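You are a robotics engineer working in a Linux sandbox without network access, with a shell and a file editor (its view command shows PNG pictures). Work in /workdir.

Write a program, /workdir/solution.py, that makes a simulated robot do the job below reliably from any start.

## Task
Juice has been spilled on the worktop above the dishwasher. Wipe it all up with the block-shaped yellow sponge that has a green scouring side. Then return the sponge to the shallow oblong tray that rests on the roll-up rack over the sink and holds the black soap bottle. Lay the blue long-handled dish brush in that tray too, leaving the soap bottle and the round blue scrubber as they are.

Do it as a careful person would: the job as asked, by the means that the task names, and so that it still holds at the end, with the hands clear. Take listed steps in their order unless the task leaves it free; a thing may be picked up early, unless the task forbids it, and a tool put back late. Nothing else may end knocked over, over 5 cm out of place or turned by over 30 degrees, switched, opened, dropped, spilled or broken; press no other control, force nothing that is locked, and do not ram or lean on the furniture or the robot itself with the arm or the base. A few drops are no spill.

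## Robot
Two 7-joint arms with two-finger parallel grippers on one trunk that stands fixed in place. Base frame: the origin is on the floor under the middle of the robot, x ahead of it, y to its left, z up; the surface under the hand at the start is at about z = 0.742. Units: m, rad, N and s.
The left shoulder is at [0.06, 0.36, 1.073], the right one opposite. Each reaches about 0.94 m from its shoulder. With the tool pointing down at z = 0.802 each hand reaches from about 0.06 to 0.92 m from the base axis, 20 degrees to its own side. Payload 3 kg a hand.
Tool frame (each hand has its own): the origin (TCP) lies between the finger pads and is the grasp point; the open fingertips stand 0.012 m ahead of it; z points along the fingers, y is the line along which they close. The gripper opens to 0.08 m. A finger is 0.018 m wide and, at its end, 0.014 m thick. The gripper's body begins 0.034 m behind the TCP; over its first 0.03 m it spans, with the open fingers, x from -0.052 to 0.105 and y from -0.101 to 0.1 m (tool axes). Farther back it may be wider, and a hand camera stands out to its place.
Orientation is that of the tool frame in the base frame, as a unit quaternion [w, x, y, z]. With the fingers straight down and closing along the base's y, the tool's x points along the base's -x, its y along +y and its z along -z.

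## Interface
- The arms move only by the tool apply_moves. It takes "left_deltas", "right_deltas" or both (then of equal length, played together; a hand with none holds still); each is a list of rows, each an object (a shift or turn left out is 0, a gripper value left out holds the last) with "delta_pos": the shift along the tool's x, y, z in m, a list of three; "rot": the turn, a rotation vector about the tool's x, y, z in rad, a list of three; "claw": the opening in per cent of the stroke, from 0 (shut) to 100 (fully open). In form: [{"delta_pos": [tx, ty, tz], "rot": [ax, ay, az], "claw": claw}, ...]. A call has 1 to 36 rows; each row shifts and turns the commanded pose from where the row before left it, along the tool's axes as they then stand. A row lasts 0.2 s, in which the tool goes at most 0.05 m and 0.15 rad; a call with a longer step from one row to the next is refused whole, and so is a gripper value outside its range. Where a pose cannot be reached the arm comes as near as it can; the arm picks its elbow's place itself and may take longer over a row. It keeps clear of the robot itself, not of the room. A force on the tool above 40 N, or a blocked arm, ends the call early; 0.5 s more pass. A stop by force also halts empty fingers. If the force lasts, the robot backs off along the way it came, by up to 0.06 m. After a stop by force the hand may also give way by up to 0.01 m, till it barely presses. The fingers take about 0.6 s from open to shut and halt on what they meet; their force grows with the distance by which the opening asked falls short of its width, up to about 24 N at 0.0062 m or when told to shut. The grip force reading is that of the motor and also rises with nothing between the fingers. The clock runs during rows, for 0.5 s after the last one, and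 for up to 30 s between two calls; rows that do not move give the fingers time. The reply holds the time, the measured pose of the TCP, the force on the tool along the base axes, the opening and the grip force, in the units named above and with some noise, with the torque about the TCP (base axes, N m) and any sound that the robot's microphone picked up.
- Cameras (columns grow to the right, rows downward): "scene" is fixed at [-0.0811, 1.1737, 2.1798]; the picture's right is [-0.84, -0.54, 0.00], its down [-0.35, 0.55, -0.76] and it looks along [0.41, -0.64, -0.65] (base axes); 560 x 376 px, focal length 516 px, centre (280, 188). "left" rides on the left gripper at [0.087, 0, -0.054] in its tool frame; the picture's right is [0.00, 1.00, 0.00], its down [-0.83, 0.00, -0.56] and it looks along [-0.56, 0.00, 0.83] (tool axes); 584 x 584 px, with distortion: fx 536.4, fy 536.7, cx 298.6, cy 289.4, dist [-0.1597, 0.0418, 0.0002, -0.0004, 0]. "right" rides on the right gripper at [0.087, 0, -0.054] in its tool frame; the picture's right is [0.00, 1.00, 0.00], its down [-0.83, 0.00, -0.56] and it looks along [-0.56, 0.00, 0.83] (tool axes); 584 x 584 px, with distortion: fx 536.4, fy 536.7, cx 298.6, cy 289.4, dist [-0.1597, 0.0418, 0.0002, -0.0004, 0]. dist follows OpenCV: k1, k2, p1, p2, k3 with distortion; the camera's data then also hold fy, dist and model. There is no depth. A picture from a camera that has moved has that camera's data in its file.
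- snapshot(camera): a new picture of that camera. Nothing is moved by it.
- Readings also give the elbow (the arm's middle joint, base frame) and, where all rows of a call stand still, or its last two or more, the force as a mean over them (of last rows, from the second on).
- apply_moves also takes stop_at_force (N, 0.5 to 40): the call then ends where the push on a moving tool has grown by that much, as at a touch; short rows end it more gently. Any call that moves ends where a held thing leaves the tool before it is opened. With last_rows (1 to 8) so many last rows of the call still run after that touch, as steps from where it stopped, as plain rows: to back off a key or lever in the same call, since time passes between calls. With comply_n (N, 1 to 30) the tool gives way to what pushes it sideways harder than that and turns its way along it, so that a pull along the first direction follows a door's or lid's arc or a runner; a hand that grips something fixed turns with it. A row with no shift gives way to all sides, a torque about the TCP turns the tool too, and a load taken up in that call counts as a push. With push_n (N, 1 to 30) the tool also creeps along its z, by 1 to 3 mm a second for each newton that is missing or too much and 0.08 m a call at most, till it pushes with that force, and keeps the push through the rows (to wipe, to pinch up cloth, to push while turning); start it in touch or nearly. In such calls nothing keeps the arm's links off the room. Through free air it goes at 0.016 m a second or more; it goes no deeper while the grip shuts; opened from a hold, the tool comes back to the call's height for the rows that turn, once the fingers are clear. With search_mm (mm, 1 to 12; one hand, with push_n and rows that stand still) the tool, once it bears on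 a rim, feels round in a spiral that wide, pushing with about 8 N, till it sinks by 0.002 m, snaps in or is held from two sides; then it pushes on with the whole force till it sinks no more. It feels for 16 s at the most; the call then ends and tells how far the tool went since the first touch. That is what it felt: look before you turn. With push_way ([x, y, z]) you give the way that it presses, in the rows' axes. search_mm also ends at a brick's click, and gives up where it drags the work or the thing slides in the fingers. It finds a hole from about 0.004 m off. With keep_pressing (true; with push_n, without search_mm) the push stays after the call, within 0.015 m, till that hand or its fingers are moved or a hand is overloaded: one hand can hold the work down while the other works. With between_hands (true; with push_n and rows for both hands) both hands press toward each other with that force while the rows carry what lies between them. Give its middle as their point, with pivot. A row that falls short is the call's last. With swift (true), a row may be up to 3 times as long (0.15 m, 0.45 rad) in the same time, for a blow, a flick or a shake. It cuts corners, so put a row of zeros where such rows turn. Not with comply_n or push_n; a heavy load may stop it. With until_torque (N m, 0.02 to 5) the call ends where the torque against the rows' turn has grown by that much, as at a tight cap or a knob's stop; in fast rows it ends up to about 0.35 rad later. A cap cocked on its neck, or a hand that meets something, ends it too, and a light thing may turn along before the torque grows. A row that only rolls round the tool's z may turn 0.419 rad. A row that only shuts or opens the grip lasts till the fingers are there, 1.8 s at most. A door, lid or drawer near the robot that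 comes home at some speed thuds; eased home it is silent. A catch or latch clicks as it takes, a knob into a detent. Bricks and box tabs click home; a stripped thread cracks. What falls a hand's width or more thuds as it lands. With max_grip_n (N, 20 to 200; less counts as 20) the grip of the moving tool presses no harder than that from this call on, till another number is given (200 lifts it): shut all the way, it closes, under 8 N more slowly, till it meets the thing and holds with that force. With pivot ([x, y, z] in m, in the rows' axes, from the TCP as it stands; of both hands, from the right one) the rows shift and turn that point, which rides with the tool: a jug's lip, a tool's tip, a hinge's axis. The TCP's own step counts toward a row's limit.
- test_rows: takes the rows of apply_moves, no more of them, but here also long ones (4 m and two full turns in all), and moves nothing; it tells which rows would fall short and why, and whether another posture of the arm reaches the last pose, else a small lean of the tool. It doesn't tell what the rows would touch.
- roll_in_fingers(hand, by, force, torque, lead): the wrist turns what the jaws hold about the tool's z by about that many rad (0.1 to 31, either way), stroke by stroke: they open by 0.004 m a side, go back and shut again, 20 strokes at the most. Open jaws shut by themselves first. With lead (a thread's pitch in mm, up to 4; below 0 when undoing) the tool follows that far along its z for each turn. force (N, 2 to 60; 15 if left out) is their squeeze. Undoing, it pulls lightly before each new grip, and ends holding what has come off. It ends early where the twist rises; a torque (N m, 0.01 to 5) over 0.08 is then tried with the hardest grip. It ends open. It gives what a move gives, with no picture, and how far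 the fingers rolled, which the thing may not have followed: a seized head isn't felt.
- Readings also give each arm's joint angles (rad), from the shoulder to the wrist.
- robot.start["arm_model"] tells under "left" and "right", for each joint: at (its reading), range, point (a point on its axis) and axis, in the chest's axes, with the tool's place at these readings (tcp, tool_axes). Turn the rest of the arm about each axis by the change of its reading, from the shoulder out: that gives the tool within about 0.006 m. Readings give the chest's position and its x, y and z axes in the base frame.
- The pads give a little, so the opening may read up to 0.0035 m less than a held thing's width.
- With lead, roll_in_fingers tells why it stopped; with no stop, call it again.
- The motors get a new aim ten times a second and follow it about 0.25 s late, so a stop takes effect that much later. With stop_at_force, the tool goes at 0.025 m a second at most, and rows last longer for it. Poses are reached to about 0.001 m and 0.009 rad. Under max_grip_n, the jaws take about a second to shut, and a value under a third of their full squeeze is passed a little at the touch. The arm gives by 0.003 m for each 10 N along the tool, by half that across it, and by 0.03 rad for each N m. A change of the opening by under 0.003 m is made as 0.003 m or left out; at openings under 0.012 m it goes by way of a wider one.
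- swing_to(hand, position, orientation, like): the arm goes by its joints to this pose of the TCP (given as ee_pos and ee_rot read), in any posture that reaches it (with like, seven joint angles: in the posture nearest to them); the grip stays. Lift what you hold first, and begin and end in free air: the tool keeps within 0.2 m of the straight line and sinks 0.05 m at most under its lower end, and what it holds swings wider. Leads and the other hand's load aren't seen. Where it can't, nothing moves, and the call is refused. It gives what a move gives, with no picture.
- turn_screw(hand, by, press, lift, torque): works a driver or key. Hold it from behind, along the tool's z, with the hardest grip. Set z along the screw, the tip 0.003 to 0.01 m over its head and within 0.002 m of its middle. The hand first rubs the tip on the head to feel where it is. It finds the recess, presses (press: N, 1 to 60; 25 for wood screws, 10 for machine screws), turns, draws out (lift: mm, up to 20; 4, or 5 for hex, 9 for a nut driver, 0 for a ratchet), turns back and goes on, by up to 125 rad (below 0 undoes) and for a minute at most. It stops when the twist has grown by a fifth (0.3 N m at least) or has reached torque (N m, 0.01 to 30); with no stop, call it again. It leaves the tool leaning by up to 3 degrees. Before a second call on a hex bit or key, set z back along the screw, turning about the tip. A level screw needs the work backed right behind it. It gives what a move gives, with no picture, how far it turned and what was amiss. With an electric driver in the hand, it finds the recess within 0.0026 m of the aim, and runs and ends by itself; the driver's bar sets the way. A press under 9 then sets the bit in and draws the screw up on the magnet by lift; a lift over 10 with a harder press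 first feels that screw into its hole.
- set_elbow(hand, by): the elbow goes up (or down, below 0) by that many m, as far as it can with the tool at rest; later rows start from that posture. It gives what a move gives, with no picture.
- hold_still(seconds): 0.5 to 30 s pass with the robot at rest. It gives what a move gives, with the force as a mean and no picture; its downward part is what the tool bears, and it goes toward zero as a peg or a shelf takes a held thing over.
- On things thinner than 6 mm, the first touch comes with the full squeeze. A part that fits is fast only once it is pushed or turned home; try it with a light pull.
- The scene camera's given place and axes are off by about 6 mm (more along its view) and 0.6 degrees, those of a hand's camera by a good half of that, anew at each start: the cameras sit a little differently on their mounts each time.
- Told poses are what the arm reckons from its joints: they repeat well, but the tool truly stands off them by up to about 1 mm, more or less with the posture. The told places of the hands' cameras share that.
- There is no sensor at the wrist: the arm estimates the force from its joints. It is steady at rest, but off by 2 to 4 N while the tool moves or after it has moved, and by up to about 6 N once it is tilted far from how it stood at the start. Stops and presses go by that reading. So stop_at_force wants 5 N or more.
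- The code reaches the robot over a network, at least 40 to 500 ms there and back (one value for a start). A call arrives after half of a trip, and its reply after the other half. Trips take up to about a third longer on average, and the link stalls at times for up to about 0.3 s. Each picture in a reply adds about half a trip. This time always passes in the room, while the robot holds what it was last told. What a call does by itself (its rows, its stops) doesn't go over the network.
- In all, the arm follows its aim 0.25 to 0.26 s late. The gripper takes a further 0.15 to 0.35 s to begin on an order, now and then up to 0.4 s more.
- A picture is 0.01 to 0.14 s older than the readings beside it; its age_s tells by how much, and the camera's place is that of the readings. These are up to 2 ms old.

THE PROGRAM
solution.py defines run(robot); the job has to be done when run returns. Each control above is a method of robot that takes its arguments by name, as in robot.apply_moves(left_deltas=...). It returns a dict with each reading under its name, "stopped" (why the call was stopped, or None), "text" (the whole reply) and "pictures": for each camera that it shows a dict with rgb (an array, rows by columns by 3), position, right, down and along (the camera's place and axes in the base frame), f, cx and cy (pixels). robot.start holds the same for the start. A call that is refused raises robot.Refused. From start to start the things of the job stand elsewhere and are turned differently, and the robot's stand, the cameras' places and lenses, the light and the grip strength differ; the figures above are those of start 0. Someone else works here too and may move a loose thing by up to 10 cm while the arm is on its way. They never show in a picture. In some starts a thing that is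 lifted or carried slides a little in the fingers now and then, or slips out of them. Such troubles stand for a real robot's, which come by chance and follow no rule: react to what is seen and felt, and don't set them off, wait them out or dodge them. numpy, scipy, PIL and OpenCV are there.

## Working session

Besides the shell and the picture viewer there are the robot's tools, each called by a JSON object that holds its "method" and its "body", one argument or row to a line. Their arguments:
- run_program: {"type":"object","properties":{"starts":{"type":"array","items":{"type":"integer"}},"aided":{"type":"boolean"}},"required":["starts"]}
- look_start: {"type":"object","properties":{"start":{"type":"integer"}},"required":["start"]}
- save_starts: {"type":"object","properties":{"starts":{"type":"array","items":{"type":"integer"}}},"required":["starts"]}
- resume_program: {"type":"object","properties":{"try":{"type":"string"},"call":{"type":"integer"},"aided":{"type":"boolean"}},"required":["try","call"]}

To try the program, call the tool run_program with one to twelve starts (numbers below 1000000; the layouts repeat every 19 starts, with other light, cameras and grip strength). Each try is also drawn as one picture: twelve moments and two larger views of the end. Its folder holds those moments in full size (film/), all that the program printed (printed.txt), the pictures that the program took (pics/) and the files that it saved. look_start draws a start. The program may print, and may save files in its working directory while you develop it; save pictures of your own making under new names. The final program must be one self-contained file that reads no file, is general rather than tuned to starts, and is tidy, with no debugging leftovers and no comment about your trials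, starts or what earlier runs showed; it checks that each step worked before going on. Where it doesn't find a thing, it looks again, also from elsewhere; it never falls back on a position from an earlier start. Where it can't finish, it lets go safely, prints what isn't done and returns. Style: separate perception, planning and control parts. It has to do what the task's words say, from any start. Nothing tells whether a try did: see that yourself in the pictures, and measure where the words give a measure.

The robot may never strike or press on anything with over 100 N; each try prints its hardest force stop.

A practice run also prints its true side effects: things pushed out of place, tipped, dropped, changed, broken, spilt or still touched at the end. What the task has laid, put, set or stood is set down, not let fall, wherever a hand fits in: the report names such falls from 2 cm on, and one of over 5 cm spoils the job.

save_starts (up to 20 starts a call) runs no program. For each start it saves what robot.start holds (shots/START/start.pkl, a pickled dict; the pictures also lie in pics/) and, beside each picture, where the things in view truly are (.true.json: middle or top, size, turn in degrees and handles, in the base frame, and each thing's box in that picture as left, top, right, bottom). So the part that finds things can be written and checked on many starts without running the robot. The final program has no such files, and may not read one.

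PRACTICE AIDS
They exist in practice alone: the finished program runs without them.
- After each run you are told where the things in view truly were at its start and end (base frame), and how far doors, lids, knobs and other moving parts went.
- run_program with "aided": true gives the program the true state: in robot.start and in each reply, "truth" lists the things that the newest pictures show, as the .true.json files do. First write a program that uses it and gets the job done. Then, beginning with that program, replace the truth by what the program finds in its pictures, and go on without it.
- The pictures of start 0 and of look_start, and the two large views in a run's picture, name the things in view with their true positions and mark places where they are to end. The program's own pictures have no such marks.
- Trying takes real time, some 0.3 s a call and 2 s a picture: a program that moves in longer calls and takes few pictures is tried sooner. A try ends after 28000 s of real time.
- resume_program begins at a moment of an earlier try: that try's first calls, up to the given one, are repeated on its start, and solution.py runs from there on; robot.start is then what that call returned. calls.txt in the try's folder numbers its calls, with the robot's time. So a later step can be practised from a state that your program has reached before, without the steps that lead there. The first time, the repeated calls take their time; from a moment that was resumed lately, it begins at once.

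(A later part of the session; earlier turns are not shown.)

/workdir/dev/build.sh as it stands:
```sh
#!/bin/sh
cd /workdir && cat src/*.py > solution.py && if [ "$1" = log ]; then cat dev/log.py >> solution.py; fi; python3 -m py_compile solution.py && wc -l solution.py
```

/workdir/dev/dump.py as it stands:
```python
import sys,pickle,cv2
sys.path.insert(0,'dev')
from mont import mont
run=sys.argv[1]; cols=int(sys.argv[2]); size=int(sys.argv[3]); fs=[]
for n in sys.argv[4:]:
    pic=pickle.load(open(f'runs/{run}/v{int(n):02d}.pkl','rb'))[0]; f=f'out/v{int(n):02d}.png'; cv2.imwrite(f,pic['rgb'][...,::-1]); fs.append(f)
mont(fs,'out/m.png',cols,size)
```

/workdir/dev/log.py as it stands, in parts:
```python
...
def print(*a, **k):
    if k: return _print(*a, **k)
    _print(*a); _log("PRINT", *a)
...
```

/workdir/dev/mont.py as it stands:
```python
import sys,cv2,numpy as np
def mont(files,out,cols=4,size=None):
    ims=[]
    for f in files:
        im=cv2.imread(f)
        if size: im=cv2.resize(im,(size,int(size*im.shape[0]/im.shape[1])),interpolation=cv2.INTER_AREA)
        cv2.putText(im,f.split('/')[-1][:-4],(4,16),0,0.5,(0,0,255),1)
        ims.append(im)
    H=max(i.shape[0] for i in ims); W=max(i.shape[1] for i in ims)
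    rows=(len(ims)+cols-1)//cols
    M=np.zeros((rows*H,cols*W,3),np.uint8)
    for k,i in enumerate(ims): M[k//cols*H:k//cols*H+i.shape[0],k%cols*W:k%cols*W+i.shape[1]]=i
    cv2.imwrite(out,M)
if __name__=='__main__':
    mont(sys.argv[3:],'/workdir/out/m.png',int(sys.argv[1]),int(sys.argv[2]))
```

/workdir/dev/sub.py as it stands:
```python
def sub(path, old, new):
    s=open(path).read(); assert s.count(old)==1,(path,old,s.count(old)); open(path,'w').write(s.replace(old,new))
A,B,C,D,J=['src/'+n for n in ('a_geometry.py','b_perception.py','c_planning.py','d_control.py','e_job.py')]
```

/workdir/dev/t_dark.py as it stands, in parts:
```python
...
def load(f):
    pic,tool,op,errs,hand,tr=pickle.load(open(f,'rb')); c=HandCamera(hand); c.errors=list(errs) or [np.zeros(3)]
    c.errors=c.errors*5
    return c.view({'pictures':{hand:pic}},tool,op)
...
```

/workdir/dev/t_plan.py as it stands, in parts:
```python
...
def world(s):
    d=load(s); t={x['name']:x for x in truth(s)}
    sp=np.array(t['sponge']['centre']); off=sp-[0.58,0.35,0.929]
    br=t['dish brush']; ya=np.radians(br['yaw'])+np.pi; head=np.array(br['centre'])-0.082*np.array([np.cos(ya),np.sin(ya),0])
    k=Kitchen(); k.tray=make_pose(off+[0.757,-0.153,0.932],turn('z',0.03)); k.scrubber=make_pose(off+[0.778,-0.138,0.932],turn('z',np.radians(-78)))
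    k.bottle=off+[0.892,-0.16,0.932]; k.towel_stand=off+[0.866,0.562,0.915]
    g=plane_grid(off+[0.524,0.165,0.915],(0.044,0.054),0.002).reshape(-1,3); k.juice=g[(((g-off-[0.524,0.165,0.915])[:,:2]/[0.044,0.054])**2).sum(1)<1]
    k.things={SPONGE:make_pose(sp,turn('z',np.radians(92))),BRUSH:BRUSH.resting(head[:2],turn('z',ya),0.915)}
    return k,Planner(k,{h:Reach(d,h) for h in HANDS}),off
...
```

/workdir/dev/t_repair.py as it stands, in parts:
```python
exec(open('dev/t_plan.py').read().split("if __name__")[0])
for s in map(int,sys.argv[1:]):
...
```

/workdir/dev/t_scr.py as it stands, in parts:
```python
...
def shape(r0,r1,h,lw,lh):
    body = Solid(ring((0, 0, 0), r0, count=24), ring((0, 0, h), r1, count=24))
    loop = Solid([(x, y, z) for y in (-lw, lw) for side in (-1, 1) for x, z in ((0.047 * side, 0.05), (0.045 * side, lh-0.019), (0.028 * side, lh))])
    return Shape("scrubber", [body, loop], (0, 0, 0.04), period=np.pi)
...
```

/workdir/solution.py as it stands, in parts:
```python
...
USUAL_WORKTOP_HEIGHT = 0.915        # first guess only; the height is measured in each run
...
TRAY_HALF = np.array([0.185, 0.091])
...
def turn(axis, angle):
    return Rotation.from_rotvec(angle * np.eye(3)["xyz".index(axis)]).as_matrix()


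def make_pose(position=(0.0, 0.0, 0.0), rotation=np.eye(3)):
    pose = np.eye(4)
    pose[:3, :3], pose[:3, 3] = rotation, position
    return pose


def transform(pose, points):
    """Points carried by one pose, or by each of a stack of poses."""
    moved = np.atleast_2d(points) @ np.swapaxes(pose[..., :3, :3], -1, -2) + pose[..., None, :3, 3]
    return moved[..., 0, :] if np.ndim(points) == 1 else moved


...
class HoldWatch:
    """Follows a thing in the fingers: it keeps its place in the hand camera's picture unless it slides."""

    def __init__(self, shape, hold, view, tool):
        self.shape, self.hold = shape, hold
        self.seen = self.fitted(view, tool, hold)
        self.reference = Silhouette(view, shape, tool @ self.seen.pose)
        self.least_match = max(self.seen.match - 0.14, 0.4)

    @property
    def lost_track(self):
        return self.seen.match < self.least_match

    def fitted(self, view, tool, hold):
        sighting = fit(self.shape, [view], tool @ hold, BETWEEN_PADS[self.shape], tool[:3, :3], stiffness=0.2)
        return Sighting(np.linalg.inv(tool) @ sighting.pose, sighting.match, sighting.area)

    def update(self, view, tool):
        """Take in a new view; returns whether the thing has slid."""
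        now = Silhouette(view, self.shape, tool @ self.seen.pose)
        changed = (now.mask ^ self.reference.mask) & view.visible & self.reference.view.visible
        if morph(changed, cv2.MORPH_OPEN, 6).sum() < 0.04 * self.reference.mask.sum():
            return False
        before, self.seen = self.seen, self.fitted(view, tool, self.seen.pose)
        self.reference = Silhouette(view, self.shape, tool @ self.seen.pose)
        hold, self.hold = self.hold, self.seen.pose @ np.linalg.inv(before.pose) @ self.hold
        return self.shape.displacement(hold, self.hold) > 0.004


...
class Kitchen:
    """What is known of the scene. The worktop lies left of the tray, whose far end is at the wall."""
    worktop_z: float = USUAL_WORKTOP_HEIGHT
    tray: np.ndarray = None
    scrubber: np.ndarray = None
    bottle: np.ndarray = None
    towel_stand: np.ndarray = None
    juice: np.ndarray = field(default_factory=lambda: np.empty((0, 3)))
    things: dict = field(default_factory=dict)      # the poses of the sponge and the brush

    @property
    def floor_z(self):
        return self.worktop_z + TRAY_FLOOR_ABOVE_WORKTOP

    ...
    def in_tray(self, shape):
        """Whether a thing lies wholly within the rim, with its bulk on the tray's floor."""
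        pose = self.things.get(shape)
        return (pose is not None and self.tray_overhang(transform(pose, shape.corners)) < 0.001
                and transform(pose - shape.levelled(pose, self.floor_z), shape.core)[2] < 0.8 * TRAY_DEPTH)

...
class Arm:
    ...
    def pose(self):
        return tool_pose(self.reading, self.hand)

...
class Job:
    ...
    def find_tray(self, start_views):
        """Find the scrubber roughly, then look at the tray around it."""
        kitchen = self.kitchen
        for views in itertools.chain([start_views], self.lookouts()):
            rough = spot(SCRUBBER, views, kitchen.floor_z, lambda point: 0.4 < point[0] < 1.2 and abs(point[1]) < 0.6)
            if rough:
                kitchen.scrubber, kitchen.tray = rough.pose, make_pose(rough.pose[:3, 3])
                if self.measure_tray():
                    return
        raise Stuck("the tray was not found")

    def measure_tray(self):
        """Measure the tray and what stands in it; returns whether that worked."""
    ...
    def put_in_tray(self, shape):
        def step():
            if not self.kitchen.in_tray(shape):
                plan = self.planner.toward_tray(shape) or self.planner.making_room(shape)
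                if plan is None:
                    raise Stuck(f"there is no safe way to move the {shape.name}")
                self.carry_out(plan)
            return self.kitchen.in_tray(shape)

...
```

```bash
cd /workdir && cat dev/trace.py; python3 dev/trace.py 019_start205 | tail -12 | cut -c1-200; python3 dev/dump.py 019_start205 4 330 46 47 48 49 50 51 52 53
```

```text
import pickle,sys,re,numpy as np
run=sys.argv[1]; L=open(f'runs/{run}/log.txt').read().split('\n'); on=False
for l in L:
    if 'PLAN dish' in l: on=True; print(l[:170])
    if not on: continue
    if 'PRINT' in l or 'settle' in l or 'measure' in l: print(l[:150])
    m=re.search(r'look . v(\d+)',l)
    if m:
        pic,tool,op,_,_,tr=pickle.load(open(f'runs/{run}/v{m[1]}.pkl','rb'))
        if op<0.07: print(l.strip(),'tcp',tool[:3,3].round(3),'w',op,[(t['name'][:3],t['centre'],t.get('yaw')) for t in tr if t['name'] in('sponge','dish brush')])
217.9    look r v48 tcp [ 0.64  -0.045  0.99 ] w 0.0476 [('spo', [0.805, -0.121, 0.946], None), ('dis', [0.72, -0.048, 0.987], 178.0)]
220.0    look r v49 tcp [ 0.641 -0.045  1.02 ] w 0.0476 [('spo', [0.805, -0.121, 0.946], None), ('dis', [0.72, -0.049, 1.017], 178.0)]
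223.0    look r v50 tcp [ 0.662 -0.209  1.02 ] w 0.0476 [('spo', [0.805, -0.121, 0.946], None), ('dis', [0.741, -0.216, 1.016], 175.0)]
225.6    look r v51 tcp [ 0.782 -0.194  1.02 ] w 0.0476 [('spo', [0.805, -0.121, 0.946], None), ('dis', [0.86, -0.201, 1.012], 175.0)]
227.8    look r v52 tcp [ 0.784 -0.194  0.991] w 0.0476 [('spo', [0.805, -0.121, 0.946], None), ('dis', [0.86, -0.201, 0.967], 176.0)]
 241.2   measure dish brush m 0.89 at [ 0.786 -0.193  0.965] yaw -4 tilt 3 bottom 0.9316 ERR [-1.5  1.8 -1.3] yaw -0.1
 241.2   settle dish brush m 0.88 at [ 0.786 -0.193  0.963] yaw -4 tilt 0 bottom 0.9302 ERR [-1.   1.5 -3.1] yaw 0.2
 247.0   measure scrubber m 0.92 at [ 0.925 -0.138  0.974] yaw -60 tilt 9 bottom 0.9270
 247.0   settle scrubber m 0.91 at [ 0.927 -0.137  0.971] yaw -65 tilt 0 bottom 0.9311
 254.6   measure sponge m 0.98 at [ 0.805 -0.121  0.945] yaw 2 tilt 0 bottom 0.9309 ERR [ 0.1  0.3 -0.8] yaw 89.9
 254.6   settle sponge m 0.98 at [ 0.805 -0.121  0.945] yaw 2 tilt 0 bottom 0.9311 ERR [ 0.1  0.3 -0.9] yaw 89.9
 267.8 PRINT done: the juice is wiped up, the sponge and the brush lie in the tray
```

View /workdir/out/m.png

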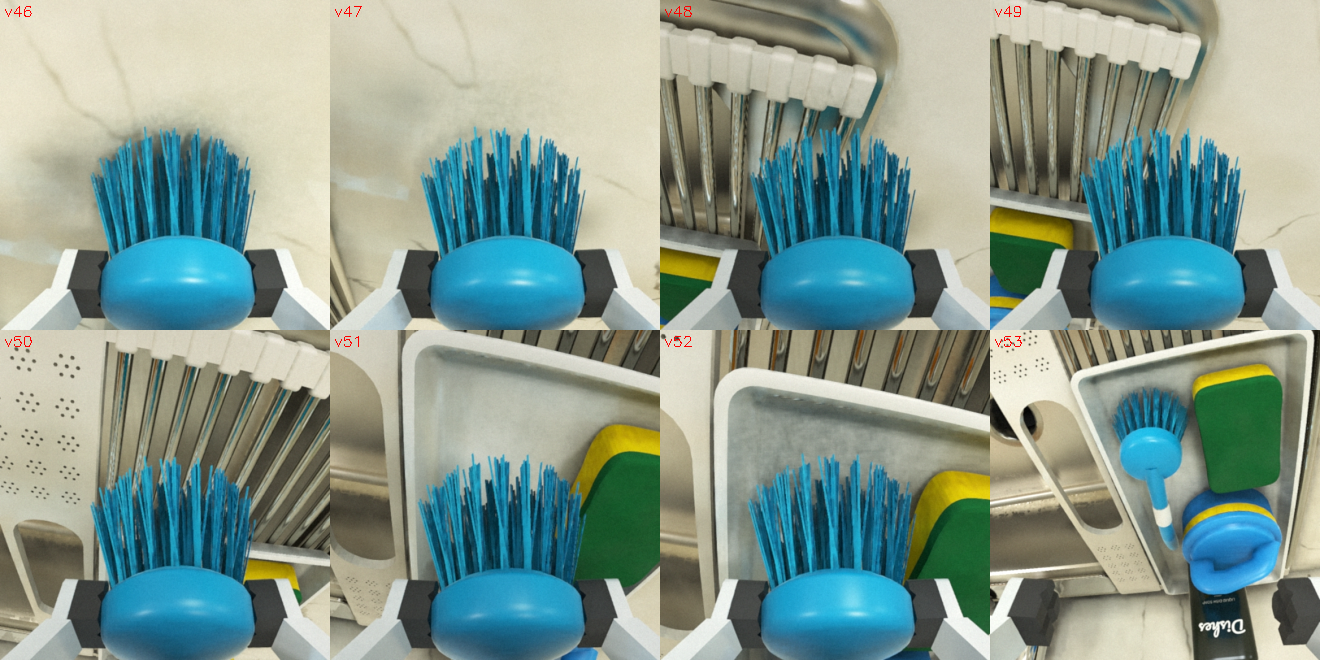

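```bash
cd /workdir && cat > dev/moved.py <<'E'
import pickle,sys,re,glob,numpy as np
for run in sorted(sum((glob.glob(a) for a in sys.argv[1:]),[])):
    try: L=open(run+'/log.txt').read().split('\n')
    except: continue
    last={}; touched=set(); cur=None
    for l in L:
        m=re.search(r'PLAN (dish brush|sponge)',l)
        if m: cur=m[1]
        if "'stop_at_force': 10" in l: touched.add(cur)
        m=re.search(r'look . v(\d+)',l)
        if m:
            try: x=pickle.load(open(f'{run}/v{m[1]}.pkl','rb'))
            except: continue
            if len(x)<6 or not x[5]: continue
            for t in x[5]:
                n=t['name']
                if n in('sponge','dish brush','pot scrubber','sponge tray','paper towel roll','soap pump') and 'centre' in t:
                    c=np.array(t['centre'])
                    if n in last and n not in touched and np.linalg.norm(c-last[n])>0.012: print(run,l.split()[0],n,last[n],c)
                    last[n]=c
E
python3 dev/moved.py 'runs/01*'
```

```text
runs/016_start208 304.4 pot scrubber [ 0.778 -0.188  0.953] [ 0.776 -0.205  0.953]
runs/016_start208 304.4 sponge tray [ 0.757 -0.203  0.938] [ 0.758 -0.226  0.938]
```

```bash
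cd /workdir && python3 - <<'E'
import glob,re,numpy as np
np.set_printoptions(precision=1,suppress=True)
for run in sorted(glob.glob('runs/01[89]_*')):
    t=open(run+'/log.txt').read()
    sp=None
    out=[]
    import pickle
    for f in sorted(glob.glob(run+'/v*.pkl'))[:6]:
        for x in pickle.load(open(f,'rb'))[5] or []:
            if x['name']=='pot scrubber': sp=np.array(x['centre'])
    for m in re.finditer(r'MEASURE_TRAY \((\w+), array\(\[(.*?)\]\), np.float64\((.*?)\), array\(\[(.*?)\]\), (None|array\(\[(.*?)\]\))',t):
        a=np.array(eval('['+m[2]+']')); s=np.array(eval('['+m[4]+']')); b=np.array(eval('['+m[6]+']')) if m[6] else None
        out.append('%s tray %s %s scr %s bot %s'%(m[1][0],(a-sp-[-0.021,-0.015,-0.021])*1e3,m[3],(s-sp)[:2]*1e3,None if b is None else (b-sp-[0.114,-0.022,0])[:2]*1e3))
    print(run[5:],' | '.join(out))
E
```

```text
Traceback (most recent call last):
  File "<stdin>", line 13, in <module>
TypeError: unsupported operand type(s) for -: 'float' and 'NoneType'
```

```bash
cd /workdir && python3 - <<'E'
import glob,re,numpy as np,pickle
np.set_printoptions(precision=1,suppress=True)
for run in sorted(glob.glob('runs/01[89]_*')):
    t=open(run+'/log.txt').read()
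    sp=None
    out=[]
    for f in sorted(glob.glob(run+'/v*.pkl'))[:14]:
        for x in pickle.load(open(f,'rb'))[5] or []:
            if x['name']=='sponge' and sp is None: sp=np.array(x['centre'])-[0.58,0.35,0.929]+[0.778,-0.138,0.953]
    for m in re.finditer(r'MEASURE_TRAY \((\w+), array\(\[(.*?)\]\), np.float64\((.*?)\), array\(\[(.*?)\]\), (None|array\(\[(.*?)\]\))',t):
        a=np.array(eval('['+m[2]+']')); s=np.array(eval('['+m[4]+']')); b=np.array(eval('['+m[6]+']')) if m[6] else None
        out.append('%s tray %s %s scr %s bot %s'%(m[1][0],(a-sp-[-0.021,-0.015,-0.021])*1e3,m[3],(s-sp)[:2]*1e3,None if b is None else (b-sp-[0.114,-0.022,0])[:2]*1e3))
    print(run[5:],' | '.join(out))
E
```

```text
018_start144 T tray [-1. -1. -1.] 1.1 scr [-1. -3.] bot [-31.  -5.] | T tray [-2. -2.  1.] 1.1 scr [ 0. -3.] bot [-30.  -4.]
018_start192 T tray [-2.  2.  0.] 1.7 scr [-2. -0.] bot [-34.  -2.] | T tray [-3. -6.  0.] 4.0 scr [-4. -1.] bot [-27.  -2.]
018_start195 T tray [ 1.  0. -3.] 1.1 scr [-1. -1.] bot [-26.  -3.] | T tray [-2.  0. -3.] 1.4 scr [-1. -1.] bot [-32.  -3.]
018_start197 T tray [ 1. -2.  1.] 1.4 scr [-1. -2.] bot [-9. -3.] | T tray [ 1. -2.  1.] 1.4 scr [-1. -2.] bot [-18.  -4.]
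018_start220 T tray [-0.  1.  0.] 1.1 scr [-1. -1.] bot [-23.  -2.] | T tray [-3.  1.  0.] 1.1 scr [-1. -1.] bot [-27.  -4.]
018_start221 T tray [-2. -1. -1.] 1.7 scr [-2. -1.] bot [-14.   0.] | T tray [ 3. -9. -1.] 4.0 scr [3. 5.] bot [-22.  -4.]
018_start226 T tray [-1. -1. -2.] 1.4 scr [-2. -1.] bot [-11.   0.] | T tray [-3. -1. -2.] 1.4 scr [-2.  0.] bot [-19.  -3.]
018_start227 T tray [-1. -2.  0.] 1.7 scr [-1. -2.] bot [-4. -5.] | T tray [-2. -2.  0.] 1.4 scr [-1. -2.] bot [-19.  -3.]
019_start144 T tray [-2. -1. -1.] 1.1 scr [-1. -2.] bot [-30.  -5.] | T tray [-2. -2. -1.] 0.9 scr [ 1. -3.] bot [-29.  -4.]
019_start192 T tray [-1.  2.  0.] 1.7 scr [-2. -0.] bot [-32.  -3.] | T tray [-2.  1. -1.] 1.7 scr [-2.  1.] bot [-25.  -0.]
019_start195 T tray [ 1.  0. -3.] 1.1 scr [-1. -1.] bot [-25.  -2.] | T tray [-0.  0. -1.] 1.1 scr [4. 0.] bot [-4. -2.]
019_start196 T tray [-1.  0. -1.] 1.7 scr [-1.  0.] bot [-39.  -6.] | T tray [-3.  0. -1.] 2.0 scr [-2.  0.] bot [-51.  -2.]
019_start205 T tray [ 2.  2. -3.] 1.7 scr [3. 0.] bot [-24.   0.] | T tray [-2.  2. -1.] 0.9 scr [-1.  1.] bot [-31.  -1.]
019_start221 T tray [-2. -0.  0.] 1.4 scr [-3. -1.] bot [-14.   0.] | T tray [-2. -1. -1.] 1.4 scr [-2. -1.] bot [-21.  -1.]
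```

```bash
cd /workdir && rm -rf src_v4 && cp -r src src_v4 && python3 - <<'E'
exec(open('dev/sub.py').read())
sub(B,'''    """What is known of the scene. The worktop lies left of the tray, whose far end is at the wall."""
    worktop_z: float = USUAL_WORKTOP_HEIGHT
''','''    """What is known of the scene. The worktop lies left of the tray, whose far end is at the wall."""
    worktop_z: float = USUAL_WORKTOP_HEIGHT
    wall_x: float = None
    sink_y: float = None        # of the edge between the sink and the worktop
''')
sub(B,'''    @property
    def wall_x(self):
        return self.tray[0, 3] + TRAY_HALF[0]

''','')
sub(B,'''    @property
    def sink_y(self):
        return self.tray[1, 3] + TRAY_HALF[1] + 0.04

''','''    def lay_out(self):
        """Place the wall and the sink by where the tray stands now."""
        self.wall_x, self.sink_y = self.tray[:2, 3] + TRAY_HALF + [0.0, 0.04]

''')
sub(J,'''                kitchen.scrubber, kitchen.tray = rough.pose, make_pose(rough.pose[:3, 3])
                if self.measure_tray():
                    return
''','''                kitchen.scrubber, kitchen.tray = rough.pose, make_pose(rough.pose[:3, 3])
                kitchen.lay_out()
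                if self.measure_tray():
                    kitchen.lay_out()
                    return
''')
sub(J,'''            if not self.kitchen.in_tray(shape):
                plan =''','''            if not self.kitchen.in_tray(shape):
                self.measure_tray()
                plan =''')
s=open('dev/t_plan.py').read()
s=s.replace("    k.bottle=off","    k.lay_out(); k.bottle=off"); open('dev/t_plan.py','w').write(s)
E
cat > dev/fake.py <<'E'

# dev only: make the remembered pose wrong just before the first pick of each thing
_take = Job.take
_faked = set()
def _t(self, plan):
    if plan.shape not in _faked:
        _faked.add(plan.shape)
        rng = np.random.default_rng(int(abs(self.robot.start["left_ee_pos"][0]) * 1e4) + len(_faked))
        a, r = rng.uniform(0, 6.28), rng.choice([0.015, 0.03, 0.06, 0.1])
        p = self.kitchen.things[plan.shape]; c = transform(p, plan.shape.core)
        R = turn("z", rng.uniform(-0.3, 0.3))
        self.kitchen.things[plan.shape] = make_pose(c - R @ c + [-abs(r * np.cos(a)), r * np.sin(a), 0], R) @ p
        print("FAKE move", plan.shape.name, r)
    return _take(self, plan)
Job.take = _t
E
dev/build.sh log && cat dev/fake.py >> solution.py && python3 dev/t_plan.py 0 | cut -c1-150
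```

```text
1808 solution.py
0 True
   wipe sponge l site [0.    0.011] tilt [-0.    0.15] yaw 1.6 -> top [0.652 0.068] 0 cost 4.3 lvl 0.030 n4 risk 0.0 w0.066 wyaw 0 n6 1.8s
   sponge r site [0.    0.007] tilt [0. 0.] yaw 0.0 -> TRAY [-0.103  0.03 ] 2 cost 3.1 lvl 0.047 n4 risk 0.0 w0.066 1.2s
   dish b l site [0.007 0.046] tilt [-0.   -0.24] yaw 0.4 -> TRAY [-0.136 -0.042] -5 cost 3.0 lvl 0.060 n6 risk 0.0 w0.048 1.7s
```

{"method": "run_program", "body": {
  "starts": [1000,1004,1007,1010],
  "aided": true
}}

```text
start 1000: the program ran to its end; ended at 263 s after 154 calls; force stops 0; side effects: none; picture: runs/020_start1000/film.png
truly, at the start (base frame, m): sponge middle [0.58, 0.3, 0.929]; sponge tray top [0.757, -0.203, 0.932], turned -90.0 degrees; dish brush middle [0.742, 0.011, 0.94], turned -36.0 degrees; rack rod middle [0.703, -0.172, 0.925], turned to 0.0 degrees (shut 0.0, open 42.0); rack rod middle [0.703, -0.187, 0.925], turned to 0.0 degrees (shut 0.0, open 42.0); rack rod middle [0.703, -0.157, 0.925], turned to 0.0 degrees (shut 0.0, open 42.0); rack rod middle [0.703, -0.202, 0.925], turned to -0.0 degrees (shut 0.0, open 42.0); rack rod middle [0.703, -0.142, 0.925], turned to -0.0 degrees (shut 0.0, open 42.0); rack rod middle [0.703, -0.217, 0.925], turned to -0.0 degrees (shut 0.0, open 42.0); rack rod middle [0.703, -0.126, 0.925], turned to -0.0 degrees (shut 0.0, open 42.0); rack rod middle [0.703, -0.232, 0.925], turned to 0.0 degrees (shut 0.0, open 42.0); rack rod middle [0.703, -0.111, 0.925], turned to 0.0 degrees (shut 0.0, open 42.0); rack rod middle [0.703, -0.247, 0.925], turned to -0.0 degrees (shut 0.0, open 42.0); rack rod middle [0.703, -0.096, 0.925], turned to -0.0 degrees (shut 0.0, open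 42.0); rack rod middle [0.703, -0.262, 0.925], turned to 0.0 degrees (shut 0.0, open 42.0); scrubber grip middle [0.778, -0.188, 1.0], turned -78.0 degrees
truly, at the end (base frame, m): sponge middle [0.651, -0.178, 0.946]; dish brush middle [0.738, -0.26, 0.958], turned 174.0 degrees; pull-down spray head middle [0.742, -0.506, 1.174], slid to -0.0 (shut 0.0, open 0.058); roll-up drying rack middle [0.704, -0.337, 0.924], turned -90.0 degrees; rack rod middle [0.704, -0.292, 0.925], turned to -0.0 degrees (shut 0.0, open 42.0); rack rod middle [0.704, -0.277, 0.925], turned to -0.0 degrees (shut 0.0, open 42.0); rack rod middle [0.704, -0.262, 0.925], turned to 0.0 degrees (shut 0.0, open 42.0); rack rod middle [0.704, -0.247, 0.925], turned to -0.0 degrees (shut 0.0, open 42.0); rack rod middle [0.704, -0.232, 0.925], turned to -0.0 degrees (shut 0.0, open 42.0); rack rod middle [0.704, -0.217, 0.925], turned to 0.0 degrees (shut 0.0, open 42.0)
truly, parts that move: rack rod turns from 0 (shut) to 42 (open) degrees: 0 at the start, 0 to 0 on the way, -0 at the end; rack rod turns from 0 (shut) to 42 (open) degrees: 0 at the start, 0 to 0 on the way, 0 at the end; rack rod turns from 0 (shut) to 42 (open) degrees: 0 at the start, 0 to 0 on the way, 0 at the end; rack rod turns from 0 (shut) to 42 (open) degrees: -0 at the start, -0 to -0 on the way, 0 at the end; rack rod turns from 0 (shut) to 42 (open) degrees: -0 at the start, -0 to -0 on the way, -0 at the end; rack rod turns from 0 (shut) to 42 (open) degrees: -0 at the start, -0 to -0 on the way, -0 at the end; rack rod turns from 0 (shut) to 42 (open) degrees: -0 at the start, -0 to -0 on the way, -0 at the end; rack rod turns from 0 (shut) to 42 (open) degrees: 0 at the start, 0 to 0 on the way, -0 at the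 end
FAKE move sponge 0.1
trying again: the sponge is not where it was
FAKE move dish brush 0.03
trying again: the dish brush is not where it was
done: the juice is wiped up, the sponge and the brush lie in the tray

start 1004: the program ran to its end; ended at 247 s after 159 calls; force stops 0; side effects: none; picture: runs/020_start1004/film.png
truly, at the start (base frame, m): sponge middle [0.58, 0.3, 0.929]; sponge tray top [0.757, -0.203, 0.932], turned -90.0 degrees; dish brush middle [0.699, 0.094, 0.94], turned -138.0 degrees; scrubber grip middle [0.778, -0.188, 1.0], turned -78.0 degrees; soap pump middle [0.892, -0.216, 1.147], slid to -0.0 (shut 0.0, open 0.011); rack rod middle [0.703, -0.202, 0.925], turned to -0.0 degrees (shut 0.0, open 42.0); pull-down spray head middle [0.741, -0.506, 1.174], slid to -0.0 (shut 0.0, open 0.058); rack rod middle [0.703, -0.187, 0.925], turned to 0.0 degrees (shut 0.0, open 42.0); rack rod middle [0.703, -0.217, 0.925], turned to -0.0 degrees (shut 0.0, open 42.0); rack rod middle [0.703, -0.172, 0.925], turned to 0.0 degrees (shut 0.0, open 42.0); rack rod middle [0.703, -0.232, 0.925], turned to 0.0 degrees (shut 0.0, open 42.0); rack rod middle [0.703, -0.157, 0.925], turned to 0.0 degrees (shut 0.0, open 42.0); rack rod middle [0.703, -0.247, 0.925], turned to -0.0 degrees (shut 0.0, open 42.0); rack rod middle [0.703, -0.142, 0.925], turned to -0.0 degrees (shut 0.0, open 42.0); rack rod middle [0.703, -0.262, 0.925], turned to 0.0 degrees (shut 0.0, open 42.0); rack rod middle [0.703, -0.127, 0.925], turned to -0.0 degrees (shut 0.0, open 42.0)
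truly, at the end (base frame, m): sponge middle [0.654, -0.176, 0.946]; dish brush middle [0.707, -0.254, 0.958], turned 175.0 degrees; pull-down spray head middle [0.741, -0.506, 1.174], slid to -0.0 (shut 0.0, open 0.058); roll-up drying rack middle [0.703, -0.338, 0.924], turned -90.0 degrees; rack rod middle [0.703, -0.293, 0.925], turned to -0.0 degrees (shut 0.0, open 42.0); rack rod middle [0.703, -0.278, 0.925], turned to -0.0 degrees (shut 0.0, open 42.0); rack rod middle [0.703, -0.262, 0.925], turned to 0.0 degrees (shut 0.0, open 42.0); rack rod middle [0.703, -0.247, 0.925], turned to -0.0 degrees (shut 0.0, open 42.0); rack rod middle [0.703, -0.232, 0.925], turned to -0.0 degrees (shut 0.0, open 42.0); rack rod middle [0.703, -0.217, 0.925], turned to 0.0 degrees (shut 0.0, open 42.0)
truly, parts that move: soap pump slides from 0 (shut) to 11 (open) mm: -0 at the start, -0 to -0 on the way, -0 at the end; rack rod turns from 0 (shut) to 42 (open) degrees: -0 at the start, -0 to -0 on the way, -0 at the end; pull-down spray head slides from 0 (shut) to 58 (open) mm: -0 at the start, -0 to -0 on the way, -0 at the end; rack rod turns from 0 (shut) to 42 (open) degrees: 0 at the start, 0 to 0 on the way, -0 at the end; rack rod turns from 0 (shut) to 42 (open) degrees: -0 at the start, -0 to -0 on the way, 0 at the end; rack rod turns from 0 (shut) to 42 (open) degrees: 0 at the start, 0 to 0 on the way, 0 at the end; rack rod turns from 0 (shut) to 42 (open) degrees: 0 at the start, 0 to 0 on the way, -0 at the end; rack rod turns from 0 (shut) to 42 (open) degrees: 0 at the start, 0 to 0 on the way, 0 at the end
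FAKE move sponge 0.03
trying again: the sponge is not where it was
FAKE move dish brush 0.03
trying again: the dish brush is not where it was
done: the juice is wiped up, the sponge and the brush lie in the tray

start 1007: the program ran to its end; ended at 265 s after 158 calls; force stops 0; side effects: none; picture: runs/020_start1007/film.png
truly, at the start (base frame, m): sponge middle [0.58, 0.35, 0.929]; sponge tray top [0.757, -0.153, 0.932], turned -90.0 degrees; dish brush middle [0.769, 0.334, 0.94], turned -159.0 degrees; scrubber grip middle [0.778, -0.138, 1.0], turned -78.0 degrees; rack rod middle [0.703, -0.182, 0.925], turned to 0.0 degrees (shut 0.0, open 42.0); rack rod middle [0.703, -0.167, 0.925], turned to -0.0 degrees (shut 0.0, open 42.0); rack rod middle [0.703, -0.197, 0.925], turned to -0.0 degrees (shut 0.0, open 42.0); rack rod middle [0.703, -0.152, 0.925], turned to -0.0 degrees (shut 0.0, open 42.0); rack rod middle [0.703, -0.212, 0.925], turned to 0.0 degrees (shut 0.0, open 42.0); rack rod middle [0.703, -0.137, 0.925], turned to 0.0 degrees (shut 0.0, open 42.0); rack rod middle [0.703, -0.228, 0.925], turned to -0.0 degrees (shut 0.0, open 42.0); rack rod middle [0.703, -0.122, 0.925], turned to 0.0 degrees (shut 0.0, open 42.0); rack rod middle [0.703, -0.243, 0.925], turned to -0.0 degrees (shut 0.0, open 42.0); soap pump middle [0.892, -0.166, 1.147], slid to -0.0 (shut 0.0, open 0.011); pull-down spray head middle [0.741, -0.456, 1.174], slid to -0.0 (shut 0.0, open 0.058); rack rod middle [0.703, -0.107, 0.925], turned to 0.0 degrees (shut 0.0, open 42.0)
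truly, at the end (base frame, m): sponge middle [0.654, -0.127, 0.946]; dish brush middle [0.71, -0.208, 0.958], turned 174.0 degrees; pull-down spray head middle [0.741, -0.456, 1.174], slid to -0.0 (shut 0.0, open 0.058); roll-up drying rack middle [0.703, -0.288, 0.924], turned -90.0 degrees; rack rod middle [0.703, -0.243, 0.925], turned to -0.0 degrees (shut 0.0, open 42.0); rack rod middle [0.703, -0.228, 0.925], turned to -0.0 degrees (shut 0.0, open 42.0); tap spout middle [0.863, -0.456, 1.251], turned to 0.0 degrees (shut 0.0, open 35.0)
truly, parts that move: rack rod turns from 0 (shut) to 42 (open) degrees: 0 at the start, 0 to 0 on the way, -0 at the end; rack rod turns from 0 (shut) to 42 (open) degrees: -0 at the start, -0 to -0 on the way, 0 at the end; rack rod turns from 0 (shut) to 42 (open) degrees: -0 at the start, -0 to -0 on the way, -0 at the end; rack rod turns from 0 (shut) to 42 (open) degrees: -0 at the start, -0 to -0 on the way, 0 at the end; rack rod turns from 0 (shut) to 42 (open) degrees: 0 at the start, 0 to 0 on the way, 0 at the end; rack rod turns from 0 (shut) to 42 (open) degrees: 0 at the start, 0 to 0 on the way, -0 at the end; rack rod turns from 0 (shut) to 42 (open) degrees: -0 at the start, -0 to -0 on the way, -0 at the end; rack rod turns from 0 (shut) to 42 (open) degrees: 0 at the start, 0 to 0 on the way, 0 at the end
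FAKE move sponge 0.015
FAKE move dish brush 0.06
trying again: the dish brush is not where it was
done: the juice is wiped up, the sponge and the brush lie in the tray

start 1010: the program ran to its end; ended at 319 s after 209 calls; force stops 0; side effects: none; picture: runs/020_start1010/film.png
truly, at the start (base frame, m): sponge middle [0.58, 0.3, 0.929]; sponge tray top [0.757, -0.203, 0.932], turned -90.0 degrees; dish brush middle [0.721, 0.192, 0.94], turned 108.0 degrees; rack rod middle [0.703, -0.172, 0.925], turned to 0.0 degrees (shut 0.0, open 42.0); rack rod middle [0.703, -0.187, 0.925], turned to 0.0 degrees (shut 0.0, open 42.0); rack rod middle [0.703, -0.157, 0.925], turned to 0.0 degrees (shut 0.0, open 42.0); rack rod middle [0.703, -0.202, 0.925], turned to -0.0 degrees (shut 0.0, open 42.0); rack rod middle [0.703, -0.142, 0.925], turned to -0.0 degrees (shut 0.0, open 42.0); rack rod middle [0.703, -0.217, 0.925], turned to -0.0 degrees (shut 0.0, open 42.0); rack rod middle [0.703, -0.127, 0.925], turned to -0.0 degrees (shut 0.0, open 42.0); rack rod middle [0.703, -0.232, 0.925], turned to 0.0 degrees (shut 0.0, open 42.0); rack rod middle [0.703, -0.111, 0.925], turned to 0.0 degrees (shut 0.0, open 42.0); rack rod middle [0.703, -0.247, 0.925], turned to -0.0 degrees (shut 0.0, open 42.0); rack rod middle [0.703, -0.096, 0.925], turned to -0.0 degrees (shut 0.0, open 42.0); rack rod middle [0.703, -0.262, 0.925], turned to 0.0 degrees (shut 0.0, open 42.0); scrubber grip middle [0.778, -0.188, 1.0], turned -78.0 degrees
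truly, at the end (base frame, m): sponge middle [0.656, -0.176, 0.946]; dish brush middle [0.711, -0.255, 0.958], turned 175.0 degrees; pull-down spray head middle [0.741, -0.506, 1.174], slid to -0.0 (shut 0.0, open 0.058); roll-up drying rack middle [0.703, -0.338, 0.924], turned -90.0 degrees; rack rod middle [0.703, -0.293, 0.925], turned to -0.0 degrees (shut 0.0, open 42.0); rack rod middle [0.703, -0.278, 0.925], turned to -0.0 degrees (shut 0.0, open 42.0); rack rod middle [0.703, -0.262, 0.925], turned to 0.0 degrees (shut 0.0, open 42.0); rack rod middle [0.703, -0.247, 0.925], turned to -0.0 degrees (shut 0.0, open 42.0); rack rod middle [0.703, -0.232, 0.925], turned to -0.0 degrees (shut 0.0, open 42.0); rack rod middle [0.703, -0.217, 0.925], turned to 0.0 degrees (shut 0.0, open 42.0)
truly, parts that move: rack rod turns from 0 (shut) to 42 (open) degrees: 0 at the start, 0 to 0 on the way, 0 at the end; rack rod turns from 0 (shut) to 42 (open) degrees: 0 at the start, 0 to 0 on the way, -0 at the end; rack rod turns from 0 (shut) to 42 (open) degrees: 0 at the start, 0 to 0 on the way, 0 at the end; rack rod turns from 0 (shut) to 42 (open) degrees: -0 at the start, -0 to -0 on the way, -0 at the end; rack rod turns from 0 (shut) to 42 (open) degrees: -0 at the start, -0 to -0 on the way, -0 at the end; rack rod turns from 0 (shut) to 42 (open) degrees: -0 at the start, -0 to -0 on the way, 0 at the end; rack rod turns from 0 (shut) to 42 (open) degrees: -0 at the start, -0 to -0 on the way, -0 at the end; rack rod turns from 0 (shut) to 42 (open) degrees: 0 at the start, 0 to 0 on the way, -0 at the end
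FAKE move sponge 0.03
trying again: the sponge is not where it was
FAKE move dish brush 0.06
trying again: the dish brush is not where it was
trying again: the left arm was stopped in row 6 (left hand): the held thing left the tool; the commanded pose is now the measured one
done: the juice is wiped up, the sponge and the brush lie in the tray
```

```bash
cd /workdir && awk '/PLAN dish/{n=NR} {a[NR]=$0} END{for(i=n-3;i<=NR;i++) print a[i]}' runs/020_start1000/log.txt | grep -v "look\|HAS_SLID" | head -44 | cut -c1-230; grep MEASURE_TRAY runs/020_start1000/log.txt | cut -c1-200; python3 dev/trace.py 020_start1000 | grep look | cut -c1-200
```

```text
 194.5   measure scrubber m 0.96 at [ 0.776 -0.192  0.973] yaw 115 tilt 5 bottom 0.9291
 194.5   settle scrubber m 0.94 at [ 0.776 -0.192  0.973] yaw 109 tilt 0 bottom 0.9329
 194.5 MEASURE_TRAY (True, array([ 0.755, -0.206,  0.933]), np.float64(1.4), array([ 0.776, -0.192,  0.933]), array([ 0.874, -0.213,  0.933]), [np.float64(0.9155364456239304), np.float64(0.9163999167379884), np.float64(0.915736622
 194.5 PLAN dish brush right site [0.007 0.    0.046] tilt/yaw [0.053 0.187 3.115] goal [ 0.656 -0.25   0.933] -5 cost 3.9 strokes 0
 204.3    mv r 23  [0.7866, -0.0302, 1.0489] F [0.0, -0.4, -1.0] w 0.0799 0.0 
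 204.3   fit dish brush m 0.85 at [ 0.807 -0.036  0.949] yaw 144 tilt 0 bottom 0.9160 ERR [0.9 0.  0.6] yaw -0.1
 206.7    mv r 6  [0.7975, -0.0334, 0.9957] F [-0.6, -0.1, -0.8] w 0.0799 0.1 
 206.7   fit dish brush m 0.86 at [ 0.807 -0.037  0.949] yaw 144 tilt 0 bottom 0.9160 ERR [ 1.4 -1.7  0.6] yaw -0.1
 209.5    mv r 4 {'stop_at_force': 10} [0.8033, -0.0355, 0.9623] F [-0.6, 0.9, 0.6] w 0.0799 0.1 
 210.9    mv r 1  [0.8033, -0.0354, 0.9621] F [-0.6, 0.9, 0.5] w 0.0475 10.9 
 211.8    mv r 1  [0.8033, -0.0354, 0.9621] F [-0.6, 0.9, 0.5] w 0.0475 10.8 
 211.8   fit dish brush m 0.90 at [ 0.807 -0.038  0.949] yaw 144 tilt 0 bottom 0.9165 ERR [ 0.3 -2.6  1.4] yaw 0.3
 214.2    mv r 4  [0.8032, -0.0341, 1.0214] F [-1.8, -0.1, -1.7] w 0.0475 10.6 
 223.6    mv r 37  [0.49, -0.2501, 1.0229] F [-1.1, -1.3, 0.0] w 0.0475 11.1 
 223.6   fit dish brush m 0.89 at [ 0.489 -0.25   1.009] yaw -5 tilt 11 bottom 0.9765 ERR [-0.7  1.5  1.7] yaw 0.5
 226.5    mv r 8  [0.6604, -0.2514, 1.0225] F [-0.7, -1.4, 0.2] w 0.0475 11.1 
 228.4    mv r 4  [0.6628, -0.251, 0.9952] F [-0.2, -0.6, 0.3] w 0.0475 10.6 
 231.7    mv r 15 {'stop_at_force': 6.0} [0.6625, -0.2511, 0.9795] F [1.7, -0.7, 2.3] w 0.0475 10.8 stopped in row 10 (right hand): the force on the tool changed by as much as was asked; the commanded pose now lies on the row's li
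 233.1    mv r 1  [0.6625, -0.2511, 0.9796] F [1.5, -0.8, 2.3] w 0.0796 0.1 
 234.0    mv r 1  [0.6625, -0.2511, 0.9796] F [1.6, -0.7, 2.2] w 0.0796 0.2 
 236.1    mv r 7  [0.6794, -0.2477, 1.0678] F [0.5, -0.8, 1.3] w 0.0796 0.1 
 237.8    mv r 4  [0.6666, -0.3012, 1.148] F [0.7, -1.5, -0.6] w 0.0796 0.1 
 240.4    mv r 7  [0.6567, -0.2379, 1.1476] F [0.8, -1.3, 0.9] w 0.0796 0.1 
 240.4   measure dish brush m 0.89 at [ 0.657 -0.255  0.968] yaw -6 tilt 1 bottom 0.9351 ERR [-2.4 -3.3  2. ] yaw 0.2
 240.4   settle dish brush m 0.88 at [ 0.658 -0.254  0.966] yaw -6 tilt 0 bottom 0.9329 ERR [-1.7 -2.7 -0.4] yaw -0.3
 243.5    mv r 3  [0.6024, -0.1879, 1.1782] F [0.6, -0.8, 0.7] w 0.0796 0.2 
 246.1    mv r 7  [0.6226, -0.2744, 1.1774] F [0.0, 1.7, 0.7] w 0.0796 0.1 
 246.1   measure scrubber m 0.96 at [ 0.775 -0.192  0.974] yaw 116 tilt 5 bottom 0.9292
 246.1   settle scrubber m 0.94 at [ 0.776 -0.192  0.973] yaw 109 tilt 0 bottom 0.9331
 246.1 MEASURE_TRAY (True, array([ 0.755, -0.206,  0.933]), np.float64(1.7), array([ 0.776, -0.192,  0.933]), array([ 0.874, -0.213,  0.933]), [np.float64(0.9155364456239304), np.float64(0.9163999167379884), np.float64(0.915736622
 250.5    mv r 3  [0.5879, -0.232, 1.1475] F [0.2, -3.4, 1.0] w 0.0796 0.1 
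 253.0    mv r 7  [0.5705, -0.1723, 1.1485] F [0.8, 0.8, 1.3] w 0.0796 0.1 
 253.0   measure sponge m 0.98 at [ 0.65  -0.181  0.948] yaw -177 tilt 1 bottom 0.9334 ERR [-1.2 -2.8  2.1] yaw -89.2
 253.0   settle sponge m 0.98 at [ 0.65  -0.181  0.947] yaw -177 tilt 0 bottom 0.9331 ERR [-0.8 -2.6  1.1] yaw -89.1
 256.7    mv r 8  [0.4458, 0.0811, 1.1109] F [1.7, 0.4, 1.4] w 0.0796 0.0 
 259.2    mv r 7  [0.4912, 0.0363, 1.111] F [-2.4, 0.5, 0.5] w 0.0796 0.0 
 259.2 LOOK_FOR_JUICE (0.0, None)
 262.8    mv r 12  [0.4199, -0.4408, 1.1908] F [-0.7, -0.5, -0.2] w 0.0796 0.0 
 262.8 PRINT done: the juice is wiped up, the sponge and the brush lie in the tray
   7.2 MEASURE_TRAY (True, array([ 0.757, -0.206,  0.933]), np.float64(1.7), array([ 0.776, -0.191,  0.933]), array([ 0.881, -0.213,  0.933]), [np.float64(0.9155364456239304)])
 125.4 MEASURE_TRAY (True, array([ 0.757, -0.206,  0.933]), np.float64(1.7), array([ 0.776, -0.191,  0.933]), array([ 0.877, -0.213,  0.933]), [np.float64(0.9155364456239304), np.float64(0.91639991673
 169.7 MEASURE_TRAY (True, array([ 0.755, -0.206,  0.933]), np.float64(1.4), array([ 0.776, -0.192,  0.933]), array([ 0.868, -0.215,  0.933]), [np.float64(0.9155364456239304), np.float64(0.91639991673
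 194.5 MEASURE_TRAY (True, array([ 0.755, -0.206,  0.933]), np.float64(1.4), array([ 0.776, -0.192,  0.933]), array([ 0.874, -0.213,  0.933]), [np.float64(0.9155364456239304), np.float64(0.91639991673
 246.1 MEASURE_TRAY (True, array([ 0.755, -0.206,  0.933]), np.float64(1.7), array([ 0.776, -0.192,  0.933]), array([ 0.874, -0.213,  0.933]), [np.float64(0.9155364456239304), np.float64(0.91639991673
211.8    look r v52 tcp [ 0.803 -0.035  0.962] w 0.0475 [('spo', [0.651, -0.178, 0.946], None), ('dis', [0.742, 0.011, 0.94], -36.0)]
214.2    look r v53 tcp [ 0.803 -0.034  1.021] w 0.0475 [('spo', [0.651, -0.178, 0.946], None), ('dis', [0.742, 0.012, 0.999], -36.0)]
223.6    look r v54 tcp [ 0.49  -0.25   1.023] w 0.0475 [('spo', [0.651, -0.178, 0.946], None), ('dis', [0.568, -0.259, 1.015], 174.0)]
226.5    look r v55 tcp [ 0.66  -0.251  1.022] w 0.0475 [('spo', [0.651, -0.178, 0.946], None), ('dis', [0.739, -0.26, 1.015], 174.0)]
228.4    look r v56 tcp [ 0.663 -0.251  0.995] w 0.0475 [('spo', [0.651, -0.178, 0.946], None), ('dis', [0.738, -0.26, 0.972], 174.0)]
```

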